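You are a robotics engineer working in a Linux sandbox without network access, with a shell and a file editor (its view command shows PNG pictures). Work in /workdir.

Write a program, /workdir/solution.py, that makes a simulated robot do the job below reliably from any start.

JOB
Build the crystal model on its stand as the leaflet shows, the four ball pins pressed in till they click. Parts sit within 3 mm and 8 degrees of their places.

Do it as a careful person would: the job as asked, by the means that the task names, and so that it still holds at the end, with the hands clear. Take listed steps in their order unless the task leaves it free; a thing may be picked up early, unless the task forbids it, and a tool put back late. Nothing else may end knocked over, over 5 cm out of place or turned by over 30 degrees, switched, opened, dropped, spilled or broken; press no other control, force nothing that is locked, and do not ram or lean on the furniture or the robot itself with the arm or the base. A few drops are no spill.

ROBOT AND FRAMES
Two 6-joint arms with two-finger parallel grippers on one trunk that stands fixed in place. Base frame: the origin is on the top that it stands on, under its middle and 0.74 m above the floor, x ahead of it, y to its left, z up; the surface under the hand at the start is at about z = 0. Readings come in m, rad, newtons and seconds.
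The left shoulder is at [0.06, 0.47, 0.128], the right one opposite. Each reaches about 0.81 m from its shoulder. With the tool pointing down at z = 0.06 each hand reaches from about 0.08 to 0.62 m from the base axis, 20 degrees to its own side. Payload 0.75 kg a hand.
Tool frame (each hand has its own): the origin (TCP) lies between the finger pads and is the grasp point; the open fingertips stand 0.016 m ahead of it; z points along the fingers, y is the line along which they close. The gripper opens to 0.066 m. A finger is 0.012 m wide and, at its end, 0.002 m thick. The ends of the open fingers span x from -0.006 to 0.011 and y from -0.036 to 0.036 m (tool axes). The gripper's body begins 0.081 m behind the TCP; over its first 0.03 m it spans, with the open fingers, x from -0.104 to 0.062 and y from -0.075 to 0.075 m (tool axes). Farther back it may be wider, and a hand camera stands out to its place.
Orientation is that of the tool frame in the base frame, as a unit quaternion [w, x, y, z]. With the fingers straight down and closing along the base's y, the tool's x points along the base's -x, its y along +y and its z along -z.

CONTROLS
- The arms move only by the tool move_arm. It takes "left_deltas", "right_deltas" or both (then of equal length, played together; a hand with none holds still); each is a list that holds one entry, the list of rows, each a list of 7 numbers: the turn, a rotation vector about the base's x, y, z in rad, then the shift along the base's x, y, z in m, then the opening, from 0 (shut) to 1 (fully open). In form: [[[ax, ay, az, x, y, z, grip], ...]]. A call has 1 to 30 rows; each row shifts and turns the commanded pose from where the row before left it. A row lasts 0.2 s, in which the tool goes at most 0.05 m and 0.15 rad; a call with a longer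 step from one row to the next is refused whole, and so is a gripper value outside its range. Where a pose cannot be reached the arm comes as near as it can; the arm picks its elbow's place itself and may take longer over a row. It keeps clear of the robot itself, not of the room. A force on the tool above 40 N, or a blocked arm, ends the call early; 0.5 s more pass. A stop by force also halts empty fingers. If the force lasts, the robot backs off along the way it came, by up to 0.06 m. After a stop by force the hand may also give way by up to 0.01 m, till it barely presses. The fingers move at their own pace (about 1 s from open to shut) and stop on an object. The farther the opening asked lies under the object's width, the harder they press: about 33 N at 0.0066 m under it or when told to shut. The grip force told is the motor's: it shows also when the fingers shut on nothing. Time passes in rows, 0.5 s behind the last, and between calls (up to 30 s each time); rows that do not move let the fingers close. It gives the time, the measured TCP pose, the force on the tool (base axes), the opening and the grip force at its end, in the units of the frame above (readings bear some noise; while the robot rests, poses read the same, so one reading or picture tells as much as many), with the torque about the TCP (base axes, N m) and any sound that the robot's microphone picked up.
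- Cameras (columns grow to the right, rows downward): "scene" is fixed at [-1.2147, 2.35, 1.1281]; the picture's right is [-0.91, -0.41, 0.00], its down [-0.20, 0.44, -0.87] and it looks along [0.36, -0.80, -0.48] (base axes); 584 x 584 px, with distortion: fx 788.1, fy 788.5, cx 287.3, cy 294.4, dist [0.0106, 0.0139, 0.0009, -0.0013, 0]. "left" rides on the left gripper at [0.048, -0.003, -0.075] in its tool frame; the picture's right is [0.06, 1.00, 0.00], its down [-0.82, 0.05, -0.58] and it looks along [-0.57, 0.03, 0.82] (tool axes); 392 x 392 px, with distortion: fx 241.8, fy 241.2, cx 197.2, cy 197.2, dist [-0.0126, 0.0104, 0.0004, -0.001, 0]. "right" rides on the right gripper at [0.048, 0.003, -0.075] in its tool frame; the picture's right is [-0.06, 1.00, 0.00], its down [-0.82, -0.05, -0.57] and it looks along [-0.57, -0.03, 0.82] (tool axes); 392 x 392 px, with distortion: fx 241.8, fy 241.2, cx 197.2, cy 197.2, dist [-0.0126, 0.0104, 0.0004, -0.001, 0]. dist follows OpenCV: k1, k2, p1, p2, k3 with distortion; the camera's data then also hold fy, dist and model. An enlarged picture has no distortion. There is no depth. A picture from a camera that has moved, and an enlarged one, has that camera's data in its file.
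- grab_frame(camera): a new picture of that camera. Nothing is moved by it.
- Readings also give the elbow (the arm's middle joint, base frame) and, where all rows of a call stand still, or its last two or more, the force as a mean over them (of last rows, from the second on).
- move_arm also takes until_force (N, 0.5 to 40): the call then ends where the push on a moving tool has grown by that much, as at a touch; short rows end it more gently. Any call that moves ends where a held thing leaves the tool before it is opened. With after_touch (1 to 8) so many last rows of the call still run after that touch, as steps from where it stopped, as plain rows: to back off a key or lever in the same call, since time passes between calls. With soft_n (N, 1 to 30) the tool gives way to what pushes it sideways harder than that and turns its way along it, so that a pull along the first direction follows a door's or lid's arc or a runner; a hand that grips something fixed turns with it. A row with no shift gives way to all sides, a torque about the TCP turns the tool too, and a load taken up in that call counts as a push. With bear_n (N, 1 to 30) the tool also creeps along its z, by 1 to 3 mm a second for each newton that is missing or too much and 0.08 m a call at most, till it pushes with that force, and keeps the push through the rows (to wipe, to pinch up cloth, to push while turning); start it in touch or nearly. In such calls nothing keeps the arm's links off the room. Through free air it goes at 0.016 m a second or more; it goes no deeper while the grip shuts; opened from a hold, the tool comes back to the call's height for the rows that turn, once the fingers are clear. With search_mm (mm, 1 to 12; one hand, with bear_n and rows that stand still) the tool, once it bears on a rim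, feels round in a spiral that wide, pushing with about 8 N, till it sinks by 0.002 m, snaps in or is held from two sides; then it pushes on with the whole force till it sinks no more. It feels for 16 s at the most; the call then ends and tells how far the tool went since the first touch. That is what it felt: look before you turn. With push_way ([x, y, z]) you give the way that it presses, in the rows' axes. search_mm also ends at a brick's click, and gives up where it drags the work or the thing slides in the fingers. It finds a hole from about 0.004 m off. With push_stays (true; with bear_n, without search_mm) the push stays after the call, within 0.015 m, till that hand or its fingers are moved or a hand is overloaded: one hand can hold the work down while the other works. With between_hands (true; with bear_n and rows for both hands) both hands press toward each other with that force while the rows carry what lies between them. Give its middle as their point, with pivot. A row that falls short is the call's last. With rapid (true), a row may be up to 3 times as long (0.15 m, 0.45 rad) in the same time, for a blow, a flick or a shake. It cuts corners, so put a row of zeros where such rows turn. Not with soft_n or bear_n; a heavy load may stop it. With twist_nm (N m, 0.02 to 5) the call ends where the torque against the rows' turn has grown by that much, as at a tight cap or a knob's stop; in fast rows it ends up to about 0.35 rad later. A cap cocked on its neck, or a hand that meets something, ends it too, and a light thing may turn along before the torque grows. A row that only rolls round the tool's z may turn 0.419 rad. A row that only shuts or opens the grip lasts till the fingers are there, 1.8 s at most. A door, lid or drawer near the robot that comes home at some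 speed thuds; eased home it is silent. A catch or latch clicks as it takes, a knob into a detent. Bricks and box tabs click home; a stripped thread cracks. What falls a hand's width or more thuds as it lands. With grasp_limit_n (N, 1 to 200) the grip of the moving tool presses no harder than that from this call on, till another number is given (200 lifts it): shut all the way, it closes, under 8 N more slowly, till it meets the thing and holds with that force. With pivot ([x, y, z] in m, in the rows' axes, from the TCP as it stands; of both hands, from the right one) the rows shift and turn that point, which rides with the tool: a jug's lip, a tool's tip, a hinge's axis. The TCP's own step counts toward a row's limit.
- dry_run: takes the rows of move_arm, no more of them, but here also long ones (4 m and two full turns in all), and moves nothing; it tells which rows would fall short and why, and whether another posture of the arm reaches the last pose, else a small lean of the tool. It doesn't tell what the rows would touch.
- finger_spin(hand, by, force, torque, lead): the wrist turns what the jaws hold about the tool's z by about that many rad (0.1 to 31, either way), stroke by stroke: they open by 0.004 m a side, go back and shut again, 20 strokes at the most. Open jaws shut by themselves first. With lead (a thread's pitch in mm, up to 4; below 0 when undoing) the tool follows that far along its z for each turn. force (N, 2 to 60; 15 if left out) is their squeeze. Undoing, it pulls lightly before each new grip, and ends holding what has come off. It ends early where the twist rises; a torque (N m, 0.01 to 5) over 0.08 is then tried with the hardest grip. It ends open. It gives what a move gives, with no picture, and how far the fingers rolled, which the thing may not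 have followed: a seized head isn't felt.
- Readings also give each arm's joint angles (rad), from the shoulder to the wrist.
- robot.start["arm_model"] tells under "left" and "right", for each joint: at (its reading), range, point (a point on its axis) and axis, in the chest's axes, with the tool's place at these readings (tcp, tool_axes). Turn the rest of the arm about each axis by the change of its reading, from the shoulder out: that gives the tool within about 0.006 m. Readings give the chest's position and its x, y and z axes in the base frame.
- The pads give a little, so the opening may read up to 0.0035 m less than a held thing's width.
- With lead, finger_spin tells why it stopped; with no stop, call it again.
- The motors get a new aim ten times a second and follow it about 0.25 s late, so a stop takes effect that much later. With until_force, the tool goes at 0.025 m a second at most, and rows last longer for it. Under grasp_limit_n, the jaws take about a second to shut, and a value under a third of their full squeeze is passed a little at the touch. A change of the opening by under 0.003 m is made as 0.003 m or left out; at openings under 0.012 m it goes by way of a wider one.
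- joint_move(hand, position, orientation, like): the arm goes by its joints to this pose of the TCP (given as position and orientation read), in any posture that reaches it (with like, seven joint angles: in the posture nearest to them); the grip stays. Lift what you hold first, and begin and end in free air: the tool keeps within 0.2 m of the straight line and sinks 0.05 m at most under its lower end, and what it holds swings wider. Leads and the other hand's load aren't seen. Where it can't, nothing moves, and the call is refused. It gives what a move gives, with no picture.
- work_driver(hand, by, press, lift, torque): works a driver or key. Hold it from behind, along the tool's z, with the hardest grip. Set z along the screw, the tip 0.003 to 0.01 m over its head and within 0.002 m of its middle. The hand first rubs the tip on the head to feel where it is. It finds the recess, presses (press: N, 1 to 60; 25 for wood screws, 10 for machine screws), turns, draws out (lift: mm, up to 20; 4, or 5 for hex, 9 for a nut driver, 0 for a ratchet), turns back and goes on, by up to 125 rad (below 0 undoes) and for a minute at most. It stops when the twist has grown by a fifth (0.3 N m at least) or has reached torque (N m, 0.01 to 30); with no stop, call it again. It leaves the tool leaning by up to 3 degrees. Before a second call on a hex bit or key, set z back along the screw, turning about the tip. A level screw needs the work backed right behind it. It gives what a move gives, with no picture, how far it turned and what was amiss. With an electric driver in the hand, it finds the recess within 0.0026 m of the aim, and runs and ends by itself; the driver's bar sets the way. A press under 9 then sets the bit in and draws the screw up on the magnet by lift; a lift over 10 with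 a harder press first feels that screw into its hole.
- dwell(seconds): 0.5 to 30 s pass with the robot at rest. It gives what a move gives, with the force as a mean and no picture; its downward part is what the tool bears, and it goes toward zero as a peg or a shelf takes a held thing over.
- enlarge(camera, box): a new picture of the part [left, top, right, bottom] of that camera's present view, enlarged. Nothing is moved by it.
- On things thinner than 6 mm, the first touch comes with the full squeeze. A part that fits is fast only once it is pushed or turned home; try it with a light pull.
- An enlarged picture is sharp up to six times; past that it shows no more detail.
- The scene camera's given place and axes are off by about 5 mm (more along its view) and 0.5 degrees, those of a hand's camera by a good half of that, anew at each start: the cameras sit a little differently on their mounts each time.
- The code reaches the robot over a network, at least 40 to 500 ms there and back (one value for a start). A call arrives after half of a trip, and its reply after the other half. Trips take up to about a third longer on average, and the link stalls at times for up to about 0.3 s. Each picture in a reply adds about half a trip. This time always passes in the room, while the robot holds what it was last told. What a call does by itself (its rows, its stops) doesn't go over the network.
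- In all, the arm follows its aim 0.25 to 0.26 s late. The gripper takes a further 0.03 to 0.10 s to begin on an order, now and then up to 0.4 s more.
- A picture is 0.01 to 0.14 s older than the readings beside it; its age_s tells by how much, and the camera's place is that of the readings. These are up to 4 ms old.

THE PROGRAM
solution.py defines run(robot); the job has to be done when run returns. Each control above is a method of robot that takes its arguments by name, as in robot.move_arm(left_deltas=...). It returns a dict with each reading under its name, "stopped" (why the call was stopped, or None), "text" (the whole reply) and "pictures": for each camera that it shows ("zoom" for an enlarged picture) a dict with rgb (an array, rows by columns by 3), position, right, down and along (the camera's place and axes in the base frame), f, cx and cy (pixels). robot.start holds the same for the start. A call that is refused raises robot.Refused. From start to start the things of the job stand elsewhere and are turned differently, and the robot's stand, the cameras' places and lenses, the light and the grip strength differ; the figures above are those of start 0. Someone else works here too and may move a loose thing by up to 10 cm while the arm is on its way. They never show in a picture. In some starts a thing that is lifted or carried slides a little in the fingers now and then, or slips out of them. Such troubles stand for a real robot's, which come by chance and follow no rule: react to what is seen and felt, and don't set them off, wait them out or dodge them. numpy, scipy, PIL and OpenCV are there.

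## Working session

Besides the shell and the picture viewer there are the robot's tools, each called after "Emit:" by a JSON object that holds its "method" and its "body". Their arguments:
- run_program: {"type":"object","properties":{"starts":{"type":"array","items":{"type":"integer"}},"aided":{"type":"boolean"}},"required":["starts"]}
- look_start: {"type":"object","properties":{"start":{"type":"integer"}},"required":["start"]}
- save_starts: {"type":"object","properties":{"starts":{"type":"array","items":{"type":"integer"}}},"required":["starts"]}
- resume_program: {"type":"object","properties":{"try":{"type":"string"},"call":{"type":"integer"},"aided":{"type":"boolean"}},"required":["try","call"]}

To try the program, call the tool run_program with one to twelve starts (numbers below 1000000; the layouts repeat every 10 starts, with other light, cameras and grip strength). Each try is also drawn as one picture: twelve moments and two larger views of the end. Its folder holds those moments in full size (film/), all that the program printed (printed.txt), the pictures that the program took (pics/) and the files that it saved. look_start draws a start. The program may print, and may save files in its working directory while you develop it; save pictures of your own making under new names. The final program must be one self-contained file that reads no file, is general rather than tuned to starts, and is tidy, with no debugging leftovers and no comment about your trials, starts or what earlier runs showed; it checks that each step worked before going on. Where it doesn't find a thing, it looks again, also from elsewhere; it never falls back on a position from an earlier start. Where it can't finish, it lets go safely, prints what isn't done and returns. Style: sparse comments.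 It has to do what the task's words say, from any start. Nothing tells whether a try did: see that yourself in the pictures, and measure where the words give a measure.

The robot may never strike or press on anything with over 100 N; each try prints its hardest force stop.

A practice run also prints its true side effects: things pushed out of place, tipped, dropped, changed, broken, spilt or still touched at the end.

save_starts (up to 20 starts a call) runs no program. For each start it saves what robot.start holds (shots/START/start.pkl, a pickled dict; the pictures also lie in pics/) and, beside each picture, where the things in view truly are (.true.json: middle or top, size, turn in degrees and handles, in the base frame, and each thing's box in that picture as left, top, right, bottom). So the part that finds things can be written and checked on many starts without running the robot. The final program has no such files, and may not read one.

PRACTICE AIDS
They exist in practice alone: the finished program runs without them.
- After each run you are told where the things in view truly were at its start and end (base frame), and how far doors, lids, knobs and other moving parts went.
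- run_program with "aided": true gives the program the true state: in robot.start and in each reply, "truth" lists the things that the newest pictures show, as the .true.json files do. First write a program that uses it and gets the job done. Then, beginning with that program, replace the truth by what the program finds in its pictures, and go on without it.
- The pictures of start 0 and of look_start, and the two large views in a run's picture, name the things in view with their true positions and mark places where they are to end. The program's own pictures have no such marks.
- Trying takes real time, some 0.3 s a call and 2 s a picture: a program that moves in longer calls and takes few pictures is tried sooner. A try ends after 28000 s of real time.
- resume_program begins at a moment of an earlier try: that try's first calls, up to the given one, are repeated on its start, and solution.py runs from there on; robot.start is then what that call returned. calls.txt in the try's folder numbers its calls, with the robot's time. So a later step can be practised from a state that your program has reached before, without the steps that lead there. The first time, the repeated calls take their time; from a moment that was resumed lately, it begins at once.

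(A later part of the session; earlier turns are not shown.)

Emit:
{"method": "run_program", "body": {"starts": [130,131,132,133,134,135,136,137,138,139]}}

```text
start 130: the program ran to its end; ended at 1370 s after 736 calls; force stops 1, the hardest at 40 N; side effects: none; picture: runs/027_start130/film.png
truly, at the start (base frame, m): crystal model stand middle [0.304, 0.068, 0.075], turned 99.0 degrees; green bead middle [0.069, 0.31, 0.016], turned 148.0 degrees; green bead middle [0.191, 0.229, 0.016], turned 47.0 degrees; green bead middle [0.231, 0.428, 0.025], turned -65.0 degrees; green bead middle [0.382, 0.257, 0.025], turned -173.0 degrees; red bead middle [0.273, 0.278, 0.023], turned -146.0 degrees; green bead middle [0.289, 0.382, 0.025], turned -72.0 degrees; green bead middle [0.278, 0.171, 0.017], turned 127.0 degrees; green bead middle [0.424, 0.419, 0.025], turned -177.0 degrees; green bead middle [0.438, 0.36, 0.025], turned 71.0 degrees; red bead middle [0.435, 0.253, 0.023], turned -136.0 degrees; grey spindle bead middle [0.499, 0.363, 0.036], turned 85.0 degrees; black spacer tube middle [0.255, -0.16, 0.039], turned -90.0 degrees; black spacer tube middle [0.315, -0.16, 0.039], turned -90.0 degrees; black spacer tube middle [0.375, -0.16, 0.039], turned -90.0 degrees; black spacer tube middle [0.435, -0.16, 0.039], turned -90.0 degrees
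truly, at the end (base frame, m): crystal model stand middle [0.304, 0.067, 0.075], turned 99.0 degrees; green bead middle [0.345, 0.125, 0.14], turned -69.0 degrees; green bead middle [0.248, 0.108, 0.04], turned 50.0 degrees; green bead middle [0.263, 0.009, 0.14], turned 4.0 degrees; green bead middle [0.263, 0.009, 0.04], turned -137.0 degrees; red bead middle [0.304, 0.067, 0.04], turned -94.0 degrees; green bead middle [0.362, 0.026, 0.04], turned 58.0 degrees; green bead middle [0.346, 0.124, 0.04], turned -91.0 degrees; green bead middle [0.361, 0.026, 0.14], turned -32.0 degrees; green bead middle [0.247, 0.108, 0.14], turned 108.0 degrees; red bead middle [0.304, 0.067, 0.14], turned -37.0 degrees; grey spindle bead middle [0.304, 0.067, 0.09], turned 80.0 degrees; black spacer tube middle [0.362, 0.026, 0.086], turned -36.0 degrees; black spacer tube middle [0.263, 0.01, 0.086], turned -156.0 degrees; black spacer tube middle [0.247, 0.108, 0.086], turned -171.0 degrees; white square frame middle [0.304, 0.067, 0.12], turned 9.0 degrees
The model is built, and all four pins have clicked.

start 131: the program ran to its end; ended at 1527 s after 818 calls; force stops 0; side effects: none; picture: runs/027_start131/film.png
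truly, at the start (base frame, m): crystal model stand middle [0.294, -0.039, 0.075], turned -172.0 degrees; green bead middle [0.253, 0.255, 0.025], turned 5.0 degrees; green bead middle [0.321, 0.427, 0.016], turned 127.0 degrees; green bead middle [0.097, 0.351, 0.016], turned -171.0 degrees; green bead middle [0.349, 0.168, 0.025], turned 155.0 degrees; red bead middle [0.097, 0.125, 0.014], turned -130.0 degrees; green bead middle [0.409, 0.21, 0.025], turned 115.0 degrees; green bead middle [0.488, 0.041, 0.017], turned -15.0 degrees; green bead middle [0.24, 0.068, 0.017], turned -9.0 degrees; green bead middle [0.409, 0.117, 0.025], turned 26.0 degrees; black spacer tube middle [0.248, -0.257, 0.039], turned -91.0 degrees; black spacer tube middle [0.308, -0.258, 0.039], turned -91.0 degrees; black spacer tube middle [0.368, -0.258, 0.039], turned -91.0 degrees; black spacer tube middle [0.428, -0.259, 0.039], turned -91.0 degrees; white square frame middle [0.391, -0.394, 0.021], turned -91.0 degrees; red ball pin middle [0.29, -0.298, 0.019], turned 90.0 degrees
truly, at the end (base frame, m): crystal model stand middle [0.294, -0.038, 0.075], turned -172.0 degrees; green bead middle [0.336, 0.019, 0.14], turned -93.0 degrees; green bead middle [0.35, -0.081, 0.14], turned -152.0 degrees; green bead middle [0.251, -0.094, 0.14], turned 52.0 degrees; green bead middle [0.35, -0.081, 0.04], turned -116.0 degrees; red bead middle [0.293, -0.038, 0.04], turned -46.0 degrees; green bead middle [0.237, 0.005, 0.14], turned -47.0 degrees; green bead middle [0.251, -0.094, 0.04], turned 13.0 degrees; green bead middle [0.336, 0.018, 0.04], turned 140.0 degrees; green bead middle [0.237, 0.004, 0.04], turned -69.0 degrees; red bead middle [0.294, -0.038, 0.14], turned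 -116.0 degrees; grey spindle bead middle [0.293, -0.038, 0.09], turned -126.0 degrees; black spacer tube middle [0.35, -0.081, 0.086], turned 19.0 degrees; black spacer tube middle [0.251, -0.094, 0.086], turned 36.0 degrees; black spacer tube middle [0.336, 0.018, 0.086], turned 8.0 degrees; white square frame middle [0.293, -0.038, 0.12], turned -82.0 degrees
The model is built, and all four pins have clicked.

start 132: the program ran to its end; ended at 1811 s after 806 calls; force stops 0; side effects: none; picture: runs/027_start132/film.png
truly, at the start (base frame, m): crystal model stand middle [0.288, 0.029, 0.075], turned 11.0 degrees; green bead middle [0.266, 0.452, 0.025], turned 13.0 degrees; green bead middle [0.131, 0.301, 0.016], turned -158.0 degrees; green bead middle [0.272, 0.165, 0.016], turned 124.0 degrees; red bead middle [0.18, 0.241, 0.014], turned -47.0 degrees; green bead middle [0.359, 0.493, 0.016], turned 6.0 degrees; green bead middle [0.51, 0.33, 0.017], turned 92.0 degrees; green bead middle [0.423, 0.375, 0.025], turned -2.0 degrees; green bead middle [0.455, 0.218, 0.025], turned -18.0 degrees; red bead middle [0.455, 0.509, 0.015], turned -161.0 degrees; grey spindle bead middle [0.376, 0.302, 0.045], turned 86.0 degrees; black spacer tube middle [0.256, -0.152, 0.039], turned -94.0 degrees; black spacer tube middle [0.316, -0.156, 0.039], turned -94.0 degrees; black spacer tube middle [0.376, -0.16, 0.039], turned -94.0 degrees; black spacer tube middle [0.436, -0.164, 0.039], turned -94.0 degrees; white square frame middle [0.392, -0.296, 0.021], turned -94.0 degrees
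truly, at the end (base frame, m): crystal model stand middle [0.289, 0.029, 0.075], turned 11.0 degrees; green bead middle [0.249, -0.03, 0.14], turned 85.0 degrees; green bead middle [0.329, 0.087, 0.14], turned -113.0 degrees; green bead middle [0.249, -0.03, 0.04], turned -15.0 degrees; green bead middle [0.231, 0.068, 0.04], turned 107.0 degrees; red bead middle [0.289, 0.029, 0.04], turned -3.0 degrees; green bead middle [0.347, -0.011, 0.14], turned -79.0 degrees; green bead middle [0.23, 0.069, 0.14], turned -16.0 degrees; green bead middle [0.347, -0.011, 0.04], turned 27.0 degrees; green bead middle [0.328, 0.087, 0.04], turned 116.0 degrees; red bead middle [0.288, 0.029, 0.14], turned -60.0 degrees; grey spindle bead middle [0.288, 0.029, 0.09], turned 52.0 degrees; black spacer tube middle [0.249, -0.03, 0.086], turned 22.0 degrees; black spacer tube middle [0.347, -0.011, 0.086], turned -7.0 degrees; black spacer tube middle [0.23, 0.069, 0.086], turned -172.0 degrees; black spacer tube middle [0.328, 0.088, 0.086], turned 9.0 degrees
The model is built, and all four pins have clicked.

start 133: the program ran to its end; ended at 3398 s after 1761 calls; force stops 0; side effects: none; picture: runs/027_start133/film.png
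truly, at the start (base frame, m): crystal model stand middle [0.303, 0.012, 0.075], turned 47.0 degrees; green bead middle [0.188, 0.494, 0.017], turned 50.0 degrees; green bead middle [0.26, 0.371, 0.025], turned -90.0 degrees; green bead middle [0.074, 0.268, 0.016], turned -90.0 degrees; green bead middle [0.445, 0.269, 0.025], turned -36.0 degrees; green bead middle [0.325, 0.309, 0.025], turned -90.0 degrees; green bead middle [0.374, 0.251, 0.025], turned 139.0 degrees; green bead middle [0.267, 0.579, 0.017], turned 167.0 degrees; green bead middle [0.468, 0.366, 0.025], turned -74.0 degrees; red bead middle [0.294, 0.249, 0.023], turned 150.0 degrees; grey spindle bead middle [0.404, 0.403, 0.045], turned 46.0 degrees; black spacer tube middle [0.252, -0.16, 0.039], turned -88.0 degrees; black spacer tube middle [0.312, -0.158, 0.039], turned -88.0 degrees; black spacer tube middle [0.372, -0.156, 0.039], turned -88.0 degrees; black spacer tube middle [0.432, -0.154, 0.039], turned -88.0 degrees; white square frame middle [0.402, -0.29, 0.021], turned -88.0 degrees
truly, at the end (base frame, m): crystal model stand middle [0.303, 0.012, 0.075], turned 46.0 degrees; green bead middle [0.188, 0.494, 0.017], turned 50.0 degrees; green bead middle [0.26, 0.371, 0.025], turned -90.0 degrees; green bead middle [0.304, -0.058, 0.04], turned 131.0 degrees; green bead middle [0.232, 0.011, 0.04], turned -162.0 degrees; green bead middle [0.374, 0.014, 0.04], turned 170.0 degrees; green bead middle [0.301, 0.083, 0.04], turned 35.0 degrees; green bead middle [0.267, 0.579, 0.017], turned 167.0 degrees; green bead middle [0.468, 0.366, 0.025], turned -75.0 degrees; red bead middle [0.302, 0.012, 0.04], turned 104.0 degrees; grey spindle bead middle [0.303, 0.012, 0.09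], turned 108.0 degrees; black spacer tube middle [0.232, 0.011, 0.086], turned 169.0 degrees; black spacer tube middle [0.304, -0.058, 0.086], turned -149.0 degrees; black spacer tube middle [0.374, 0.014, 0.086], turned -131.0 degrees; black spacer tube middle [0.302, 0.083, 0.086], turned -139.0 degrees; white square frame middle [0.303, 0.011, 0.15], turned -134.0 degrees
Stopped, because a part has gone from its place.
Not done: 1 x white frame not fitted, 4 x green bead not fitted.

start 134: the program ran to its end; ended at 1310 s after 724 calls; force stops 0; side effects: none; picture: runs/027_start134/film.png
truly, at the start (base frame, m): crystal model stand middle [0.355, 0.058, 0.075], turned 33.0 degrees; green bead middle [0.101, 0.23, 0.016], turned 64.0 degrees; green bead middle [0.277, 0.42, 0.025], turned 5.0 degrees; green bead middle [0.26, 0.247, 0.025], turned -90.0 degrees; green bead middle [0.489, 0.355, 0.025], turned 93.0 degrees; red bead middle [0.26, 0.309, 0.023], turned -90.0 degrees; green bead middle [0.442, 0.216, 0.025], turned -96.0 degrees; green bead middle [0.325, 0.247, 0.025], turned -90.0 degrees; green bead middle [0.476, 0.435, 0.025], turned 81.0 degrees; green bead middle [0.479, 0.296, 0.025], turned -79.0 degrees; grey spindle bead middle [0.366, 0.302, 0.045], turned -27.0 degrees; black spacer tube middle [0.255, -0.16, 0.039], turned -90.0 degrees; black spacer tube middle [0.315, -0.16, 0.039], turned -90.0 degrees; black spacer tube middle [0.375, -0.16, 0.039], turned -90.0 degrees; black spacer tube middle [0.435, -0.16, 0.039], turned -90.0 degrees; white square frame middle [0.402, -0.295, 0.021], turned -90.0 degrees
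truly, at the end (base frame, m): crystal model stand middle [0.355, 0.058, 0.075], turned 33.0 degrees; green bead middle [0.286, 0.072, 0.14], turned 137.0 degrees; green bead middle [0.341, -0.011, 0.14], turned 159.0 degrees; green bead middle [0.34, -0.011, 0.04], turned -175.0 degrees; green bead middle [0.37, 0.127, 0.14], turned -56.0 degrees; red bead middle [0.355, 0.058, 0.04], turned 117.0 degrees; green bead middle [0.286, 0.072, 0.04], turned 135.0 degrees; green bead middle [0.37, 0.126, 0.04], turned -34.0 degrees; green bead middle [0.424, 0.043, 0.14], turned -66.0 degrees; red bead middle [0.355, 0.057, 0.14], turned 175.0 degrees; grey spindle bead middle [0.355, 0.058, 0.09], turned 48.0 degrees; black spacer tube middle [0.286, 0.072, 0.086], turned -11.0 degrees; black spacer tube middle [0.341, -0.012, 0.086], turned 32.0 degrees; black spacer tube middle [0.424, 0.043, 0.086], turned 3.0 degrees; white square frame middle [0.356, 0.058, 0.12], turned 33.0 degrees; red ball pin middle [0.313, 0.03, 0.058], turned -168.0 degrees
The model is built, and all four pins have clicked.

start 135: the program ran to its end; ended at 1719 s after 828 calls; force stops 0; side effects: none; picture: runs/027_start135/film.png
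truly, at the start (base frame, m): crystal model stand middle [0.325, 0.05, 0.075], turned 150.0 degrees; green bead middle [0.195, 0.259, 0.025], turned -66.0 degrees; green bead middle [0.088, 0.337, 0.016], turned 127.0 degrees; green bead middle [0.402, 0.324, 0.025], turned -67.0 degrees; green bead middle [0.229, 0.558, 0.017], turned -8.0 degrees; green bead middle [0.34, 0.305, 0.026], turned -176.0 degrees; green bead middle [0.164, 0.201, 0.016], turned -96.0 degrees; red bead middle [0.337, 0.229, 0.023], turned -69.0 degrees; grey spindle bead middle [0.281, 0.256, 0.045], turned 61.0 degrees; black spacer tube middle [0.205, -0.16, 0.039], turned -90.0 degrees; black spacer tube middle [0.265, -0.16, 0.039], turned -90.0 degrees; black spacer tube middle [0.325, -0.16, 0.039], turned -90.0 degrees; black spacer tube middle [0.385, -0.16, 0.039], turned -90.0 degrees; white square frame middle [0.35, -0.295, 0.021], turned -90.0 degrees; red ball pin middle [0.232, -0.324, 0.019], turned 153.0 degrees; red ball pin middle [0.153, -0.274, 0.014], turned -131.0 degrees
truly, at the end (base frame, m): crystal model stand middle [0.325, 0.05, 0.075], turned 150.0 degrees; green bead middle [0.257, 0.032, 0.04], turned -174.0 degrees; green bead middle [0.257, 0.031, 0.14], turned 36.0 degrees; green bead middle [0.308, 0.118, 0.14], turned 46.0 degrees; green bead middle [0.343, -0.019, 0.04], turned -176.0 degrees; red bead middle [0.326, 0.05, 0.14], turned -131.0 degrees; green bead middle [0.344, -0.019, 0.14], turned -9.0 degrees; green bead middle [0.394, 0.067, 0.14], turned -8.0 degrees; green bead middle [0.393, 0.067, 0.04], turned -91.0 degrees; green bead middle [0.307, 0.118, 0.04], turned 118.0 degrees; red bead middle [0.325, 0.049, 0.04], turned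 163.0 degrees; grey spindle bead middle [0.325, 0.05, 0.09], turned -179.0 degrees; black spacer tube middle [0.307, 0.118, 0.086], turned -135.0 degrees; black spacer tube middle [0.257, 0.031, 0.086], turned 60.0 degrees; black spacer tube middle [0.343, -0.019, 0.086], turned 15.0 degrees; black spacer tube middle [0.394, 0.067, 0.086], turned -143.0 degrees
The model is built, and all four pins have clicked.

start 136: the program ran to its end; ended at 1420 s after 753 calls; force stops 0; side effects: none; picture: runs/027_start136/film.png
truly, at the start (base frame, m): crystal model stand middle [0.238, -0.094, 0.075], turned 36.0 degrees; green bead middle [0.116, 0.355, 0.016], turned -118.0 degrees; green bead middle [0.077, 0.243, 0.016], turned -131.0 degrees; green bead middle [0.16, 0.17, 0.017], turned 61.0 degrees; green bead middle [0.453, 0.252, 0.025], turned 150.0 degrees; green bead middle [0.353, 0.123, 0.025], turned -75.0 degrees; green bead middle [0.403, 0.379, 0.016], turned 0.0 degrees; green bead middle [0.491, 0.378, 0.016], turned 86.0 degrees; red bead middle [0.413, 0.106, 0.023], turned -139.0 degrees; grey spindle bead middle [0.464, 0.305, 0.045], turned -66.0 degrees; black spacer tube middle [0.255, -0.26, 0.039], turned -90.0 degrees; black spacer tube middle [0.315, -0.26, 0.039], turned -90.0 degrees; black spacer tube middle [0.375, -0.26, 0.039], turned -90.0 degrees; black spacer tube middle [0.435, -0.26, 0.039], turned -90.0 degrees; white square frame middle [0.4, -0.395, 0.021], turned -90.0 degrees; red ball pin middle [0.199, -0.325, 0.01], turned 157.0 degrees
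truly, at the end (base frame, m): crystal model stand middle [0.238, -0.094, 0.075], turned 36.0 degrees; green bead middle [0.168, -0.083, 0.14], turned 29.0 degrees; green bead middle [0.307, -0.105, 0.04], turned -51.0 degrees; green bead middle [0.168, -0.083, 0.04], turned -65.0 degrees; green bead middle [0.226, -0.164, 0.04], turned 162.0 degrees; red bead middle [0.238, -0.094, 0.14], turned -106.0 degrees; green bead middle [0.249, -0.024, 0.04], turned -110.0 degrees; green bead middle [0.249, -0.024, 0.14], turned -53.0 degrees; green bead middle [0.308, -0.104, 0.14], turned -98.0 degrees; green bead middle [0.226, -0.164, 0.14], turned -72.0 degrees; red bead middle [0.238, -0.095, 0.04], turned 117.0 degrees; grey spindle bead middle [0.237, -0.094, 0.09], turned -178.0 degrees; black spacer tube middle [0.226, -0.164, 0.086], turned 128.0 degrees; black spacer tube middle [0.308, -0.104, 0.086], turned -114.0 degrees; black spacer tube middle [0.248, -0.024, 0.086], turned 53.0 degrees; black spacer tube middle [0.168, -0.084, 0.086], turned 97.0 degrees
The model is built, and all four pins have clicked.

start 137: the program ran to its end; ended at 1200 s after 668 calls; force stops 0; side effects: none; picture: runs/027_start137/film.png
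truly, at the start (base frame, m): crystal model stand middle [0.237, 0.072, 0.075], turned 113.0 degrees; green bead middle [0.093, 0.25, 0.016], turned 131.0 degrees; green bead middle [0.204, 0.497, 0.016], turned 143.0 degrees; green bead middle [0.23, 0.363, 0.025], turned 130.0 degrees; green bead middle [0.287, 0.418, 0.025], turned -7.0 degrees; red bead middle [0.044, 0.34, 0.014], turned -174.0 degrees; green bead middle [0.301, 0.226, 0.025], turned 178.0 degrees; green bead middle [0.457, 0.229, 0.025], turned -45.0 degrees; green bead middle [0.383, 0.5, 0.016], turned -16.0 degrees; green bead middle [0.38, 0.247, 0.025], turned -102.0 degrees; red bead middle [0.324, 0.339, 0.023], turned -22.0 degrees; grey spindle bead middle [0.471, 0.396, 0.045], turned 25.0 degrees; black spacer tube middle [0.255, -0.16, 0.039], turned -90.0 degrees; black spacer tube middle [0.315, -0.16, 0.039], turned -90.0 degrees; black spacer tube middle [0.375, -0.16, 0.039], turned -90.0 degrees; black spacer tube middle [0.435, -0.16, 0.039], turned -90.0 degrees
truly, at the end (base frame, m): crystal model stand middle [0.237, 0.072, 0.075], turned 113.0 degrees; green bead middle [0.172, 0.098, 0.04], turned -119.0 degrees; green bead middle [0.303, 0.046, 0.14], turned -166.0 degrees; green bead middle [0.264, 0.138, 0.14], turned 139.0 degrees; green bead middle [0.171, 0.099, 0.14], turned 1.0 degrees; red bead middle [0.238, 0.072, 0.14], turned -15.0 degrees; green bead middle [0.264, 0.137, 0.04], turned -121.0 degrees; green bead middle [0.211, 0.007, 0.04], turned 169.0 degrees; green bead middle [0.211, 0.007, 0.14], turned -66.0 degrees; green bead middle [0.303, 0.046, 0.04], turned -11.0 degrees; red bead middle [0.237, 0.072, 0.04], turned -34.0 degrees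; black spacer tube middle [0.211, 0.006, 0.086], turned 52.0 degrees; black spacer tube middle [0.302, 0.046, 0.086], turned 39.0 degrees; black spacer tube middle [0.171, 0.098, 0.086], turned 68.0 degrees; white square frame middle [0.237, 0.072, 0.12], turned -67.0 degrees; red ball pin middle [0.283, 0.092, 0.058], turned 100.0 degrees
The model is built, and all four pins have clicked.

start 138: the program ran to its end; ended at 1617 s after 856 calls; force stops 0; side effects: none; picture: runs/027_start138/film.png
truly, at the start (base frame, m): crystal model stand middle [0.38, 0.062, 0.075], turned 178.0 degrees; green bead middle [0.063, 0.32, 0.016], turned -76.0 degrees; green bead middle [0.221, 0.336, 0.025], turned 5.0 degrees; green bead middle [0.176, 0.226, 0.016], turned 125.0 degrees; green bead middle [0.342, 0.287, 0.025], turned 97.0 degrees; red bead middle [0.199, 0.498, 0.014], turned 4.0 degrees; green bead middle [0.48, 0.271, 0.025], turned -165.0 degrees; green bead middle [0.51, 0.343, 0.017], turned -98.0 degrees; green bead middle [0.437, 0.153, 0.017], turned 135.0 degrees; green bead middle [0.483, 0.454, 0.025], turned 68.0 degrees; red bead middle [0.273, 0.171, 0.014], turned -12.0 degrees; grey spindle bead middle [0.351, 0.203, 0.036], turned 67.0 degrees; black spacer tube middle [0.255, -0.16, 0.039], turned -90.0 degrees; black spacer tube middle [0.315, -0.16, 0.039], turned -90.0 degrees; black spacer tube middle [0.375, -0.16, 0.039], turned -90.0 degrees; black spacer tube middle [0.435, -0.16, 0.039], turned -90.0 degrees
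truly, at the end (base frame, m): crystal model stand middle [0.379, 0.061, 0.075], turned 177.0 degrees; green bead middle [0.427, 0.009, 0.04], turned -35.0 degrees; green bead middle [0.432, 0.108, 0.04], turned -30.0 degrees; green bead middle [0.427, 0.008, 0.14], turned 40.0 degrees; green bead middle [0.332, 0.113, 0.04], turned -105.0 degrees; green bead middle [0.327, 0.014, 0.14], turned -149.0 degrees; green bead middle [0.432, 0.109, 0.14], turned -85.0 degrees; red bead middle [0.379, 0.061, 0.04], turned 76.0 degrees; grey spindle bead middle [0.379, 0.061, 0.09], turned 154.0 degrees; black spacer tube middle [0.431, 0.109, 0.086], turned -121.0 degrees; black spacer tube middle [0.332, 0.113, 0.086], turned 173.0 degrees; white square frame middle [0.378, 0.061, 0.12], turned -3.0 degrees; red ball pin middle [0.377, 0.011, 0.058], turned -168.0 degrees; red ball pin middle [0.382, 0.111, 0.059], turned 151.0 degrees; red ball pin middle [0.429, 0.058, 0.058], turned -35.0 degrees; bead board middle [0.355, 0.34, 0.01], turned -90.0 degrees
The model is built, and all four pins have clicked.

start 139: the program ran to its end; ended at 1422 s after 789 calls; force stops 0; side effects: none; picture: runs/027_start139/film.png
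truly, at the start (base frame, m): crystal model stand middle [0.323, 0.042, 0.075], turned -73.0 degrees; green bead middle [0.125, 0.329, 0.016], turned 134.0 degrees; green bead middle [0.254, 0.518, 0.016], turned -23.0 degrees; green bead middle [0.271, 0.292, 0.025], turned -99.0 degrees; green bead middle [0.329, 0.415, 0.025], turned -63.0 degrees; red bead middle [0.123, 0.248, 0.014], turned 15.0 degrees; green bead middle [0.362, 0.353, 0.025], turned -21.0 degrees; green bead middle [0.481, 0.377, 0.025], turned 176.0 degrees; green bead middle [0.452, 0.554, 0.017], turned -69.0 degrees; green bead middle [0.424, 0.359, 0.025], turned -11.0 degrees; red bead middle [0.453, 0.253, 0.023], turned -74.0 degrees; grey spindle bead middle [0.387, 0.259, 0.045], turned -66.0 degrees; black spacer tube middle [0.249, -0.165, 0.039], turned -87.0 degrees; black spacer tube middle [0.309, -0.161, 0.039], turned -87.0 degrees; black spacer tube middle [0.369, -0.157, 0.039], turned -87.0 degrees; black spacer tube middle [0.429, -0.154, 0.039], turned -87.0 degrees
truly, at the end (base frame, m): crystal model stand middle [0.323, 0.043, 0.075], turned -72.0 degrees; green bead middle [0.292, -0.019, 0.14], turned 56.0 degrees; green bead middle [0.26, 0.075, 0.04], turned 95.0 degrees; green bead middle [0.356, 0.106, 0.14], turned 61.0 degrees; red bead middle [0.323, 0.043, 0.14], turned 124.0 degrees; green bead middle [0.355, 0.107, 0.04], turned 164.0 degrees; green bead middle [0.26, 0.076, 0.14], turned 56.0 degrees; green bead middle [0.386, 0.011, 0.14], turned -12.0 degrees; green bead middle [0.291, -0.019, 0.04], turned -122.0 degrees; red bead middle [0.323, 0.044, 0.04], turned 39.0 degrees; grey spindle bead middle [0.323, 0.044, 0.09], turned -174.0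 degrees; black spacer tube middle [0.26, 0.075, 0.086], turned -152.0 degrees; black spacer tube middle [0.291, -0.019, 0.086], turned -175.0 degrees; black spacer tube middle [0.386, 0.011, 0.086], turned -38.0 degrees; black spacer tube middle [0.355, 0.107, 0.086], turned 54.0 degrees; white square frame middle [0.323, 0.043, 0.12], turned 18.0 degrees
The model is built, and all four pins have clicked.
```

```bash
cd /workdir; cmp solution.py dev/final_027.py && echo same; ls runs/027_start133; ls runs/027_start133/pics | grep png | wc -l; ls runs/027_start133/pics | grep png | tail -5; cat dev/mont.py; cat dev/rec.py; awk 'NR>=560 && NR<=720' runs/027_start133/calls.txt | awk '{printf "%s:%s:%s ", $1,$2,substr($4,1,1)}'
```

```text
same
calls.txt
film
film.png
pics
printed.txt
solution.py
745
987_zoom.png
990_zoom.png
992_zoom.png
994_zoom.png
998_zoom.png
import sys
from PIL import Image, ImageDraw
def mont(files,out,cols=3,size=None):
    ims=[Image.open(f).convert('RGB') for f in files]
    if size: ims=[i.resize((size,int(size*i.height/i.width)),Image.LANCZOS) for i in ims]
    w=max(i.width for i in ims);h=max(i.height for i in ims)
    rows=(len(ims)+cols-1)//cols
    o=Image.new('RGB',(w*cols,h*rows))
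    for k,i in enumerate(ims):
        ImageDraw.Draw(i).text((2,2),files[k].split('/')[-1][:-4],fill=(255,255,0))
        o.paste(i,(k%cols*w,k//cols*h))
    o.save(out)
if __name__=='__main__':
    mont(sys.argv[4:],sys.argv[1],int(sys.argv[2]),int(sys.argv[3]) or None)


import pickle, time, traceback
np.set_printoptions(precision=2, suppress=True, linewidth=250)
NOTES, KEPT, REC = [], [], [None]
def note(*a, keep=None):
    r = REC[0]
    NOTES.append(f"{r.n if r else 0} " + ' '.join(f'{x:.3g}' if isinstance(x, (float, np.floating)) else ' '.join(str(x).split()) for x in a))
    if keep: KEPT.append((r.n if r else 0, keep[0], keep[1] and keep[1].name, keep[2], [(v.n, v.T) for v in keep[3]]))
_init = View.__init__
def _view_init(s, *a):
    _init(s, *a); s.n = REC[0].n if REC[0] else 0
View.__init__ = _view_init
class Rec:
    def __init__(s, robot):
        s.r = robot; s.start = robot.start; s.Refused = robot.Refused; s.log = [('start', {}, s.pack(robot.start))]; s.n = 0; REC[0] = s
    def pack(s, r):
        r = dict(r); r['pictures'] = {k: dict(p, rgb=None) for k, p in r.get('pictures', {}).items()}
        return r
    def __getattr__(s, name):
        def f(**kw):
            if s.n > 1700: raise RuntimeError("too many calls")
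            r = getattr(s.r, name)(**kw); s.n += 1
            s.log.append((name, kw, s.pack(r)))
            extra = [l for l in r['text'].split('\n') if not l.startswith(('left_', 'right_', 'clock', 'chest')) and "allow a turn" not in l and "stops so far" not in l and 'mean' not in l]
            if name not in ('enlarge', 'dry_run') and (extra or r['stopped']): note('   CALL', extra)
            return r
        return f
def run(robot):
    robot = Rec(robot); t = time.time(); b = Builder(robot)
    try: main(b)
    except Exception: note(traceback.format_exc()); print(traceback.format_exc()[-300:])
    print('fitted', len(b.bench.fitted), 'cpu', round(time.process_time()), 'wall', round(time.time() - t), 'halts', sum('HALT' in n or 'MISSING' in n for n in NOTES))
    open('notes.txt', 'w').write('\n'.join(NOTES) + '\n')
    state = dict(arms={a.side: (a.cal, a.origin, a.cast) for a in b.arms}, stand=b.bench.stand, fixtures=b.bench.fixtures, pegs=b.bench.pegs,
                 loose=[(p.kind.name, p.T) for p in b.bench.loose], fitted=[(p.kind.name, p.T) for p in b.bench.fitted])
    pickle.dump((robot.log, KEPT, state), open('log.pkl', 'wb'))
def main(b):
    try: b.build()
    except Halt as h: print('STOPPED', h); note('STOPPED', h)
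    b.withdraw()
560:1058.2:e 561:1061.0:m 562:1061.1:e 563:1064.7:m 564:1064.8:e 565:1066.7:m 566:1069.5:m 567:1069.7:e 568:1072.0:m 569:1074.0:m 570:1075.7:m 571:1078.2:m 572:1078.3:e 573:1083.2:m 574:1083.3:e 575:1083.8:e 576:1086.0:m 577:1087.1:m 578:1088.1:m 579:1089.1:m 580:1090.2:m 581:1091.2:m 582:1091.3:e 583:1094.0:m 584:1094.1:e 585:1097.2:m 586:1098.8:m 587:1101.5:m 588:1101.6:e 589:1107.2:m 590:1110.2:m 591:1110.4:e 592:1113.7:m 593:1113.8:e 594:1116.7:m 595:1116.9:d 596:1117.9:m 597:1124.1:m 598:1124.3:e 599:1126.6:m 600:1128.8:m 601:1130.3:m 602:1132.7:m 603:1132.8:e 604:1139.6:m 605:1141.0:m 606:1141.1:e 607:1141.4:e 608:1143.4:m 609:1144.4:m 610:1144.5:e 611:1146.9:m 612:1147.0:e 613:1149.2:m 614:1150.4:m 615:1152.6:m 616:1152.8:e 617:1157.5:m 618:1160.3:m 619:1160.5:e 620:1164.4:m 621:1164.5:e 622:1166.8:m 623:1170.8:m 624:1171.0:e 625:1173.4:m 626:1175.6:m 627:1177.1:m 628:1179.5:m 629:1179.7:e 630:1185.4:m 631:1185.7:e 632:1186.9:e 633:1189.1:m 634:1190.2:m 635:1191.2:m 636:1192.2:m 637:1193.3:m 638:1193.4:e 639:1197.7:m 640:1198.7:m 641:1199.7:m 642:1200.8:m 643:1201.8:m 644:1202.0:e 645:1205.0:m 646:1206.0:m 647:1207.0:m 648:1208.1:m 649:1209.1:m 650:1210.2:m 651:1210.3:e 652:1213.5:m 653:1213.6:e 654:1216.7:m 655:1218.0:m 656:1220.2:m 657:1220.3:e 658:1223.5:m 659:1223.7:e 660:1224.0:e 661:1229.0:m 662:1229.2:e 663:1229.5:e 664:1232.9:m 665:1233.1:e 666:1233.4:e 667:1236.2:m 668:1236.4:e 669:1240.1:m 670:1240.2:e 671:1244.4:m 672:1244.5:e 673:1248.5:m 674:1248.6:e 675:1253.7:m 676:1258.2:m 677:1260.8:m 678:1260.9:e 679:1263.6:m 680:1263.8:e 681:1266.7:m 682:1266.8:e 683:1269.7:m 684:1269.8:e 685:1272.5:m 686:1272.7:e 687:1276.0:m 688:1276.1:e 689:1280.0:m 690:1280.1:e 691:1282.8:m 692:1282.9:e 693:1287.6:m 694:1287.8:e 695:1290.3:m 696:1290.4:e 697:1293.5:m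 698:1293.6:e 699:1296.3:m 700:1296.5:e 701:1299.4:m 702:1299.5:e 703:1305.8:m 704:1310.2:m 705:1312.3:m 706:1312.4:e 707:1315.1:m 708:1315.2:e 709:1317.9:m 710:1318.1:e 711:1321.2:m 712:1321.3:e 713:1324.0:m 714:1324.1:e 715:1326.8:m 716:1327.0:e 717:1329.5:m 718:1329.6:e 719:1333.3:m 720:1333.4:e 
```

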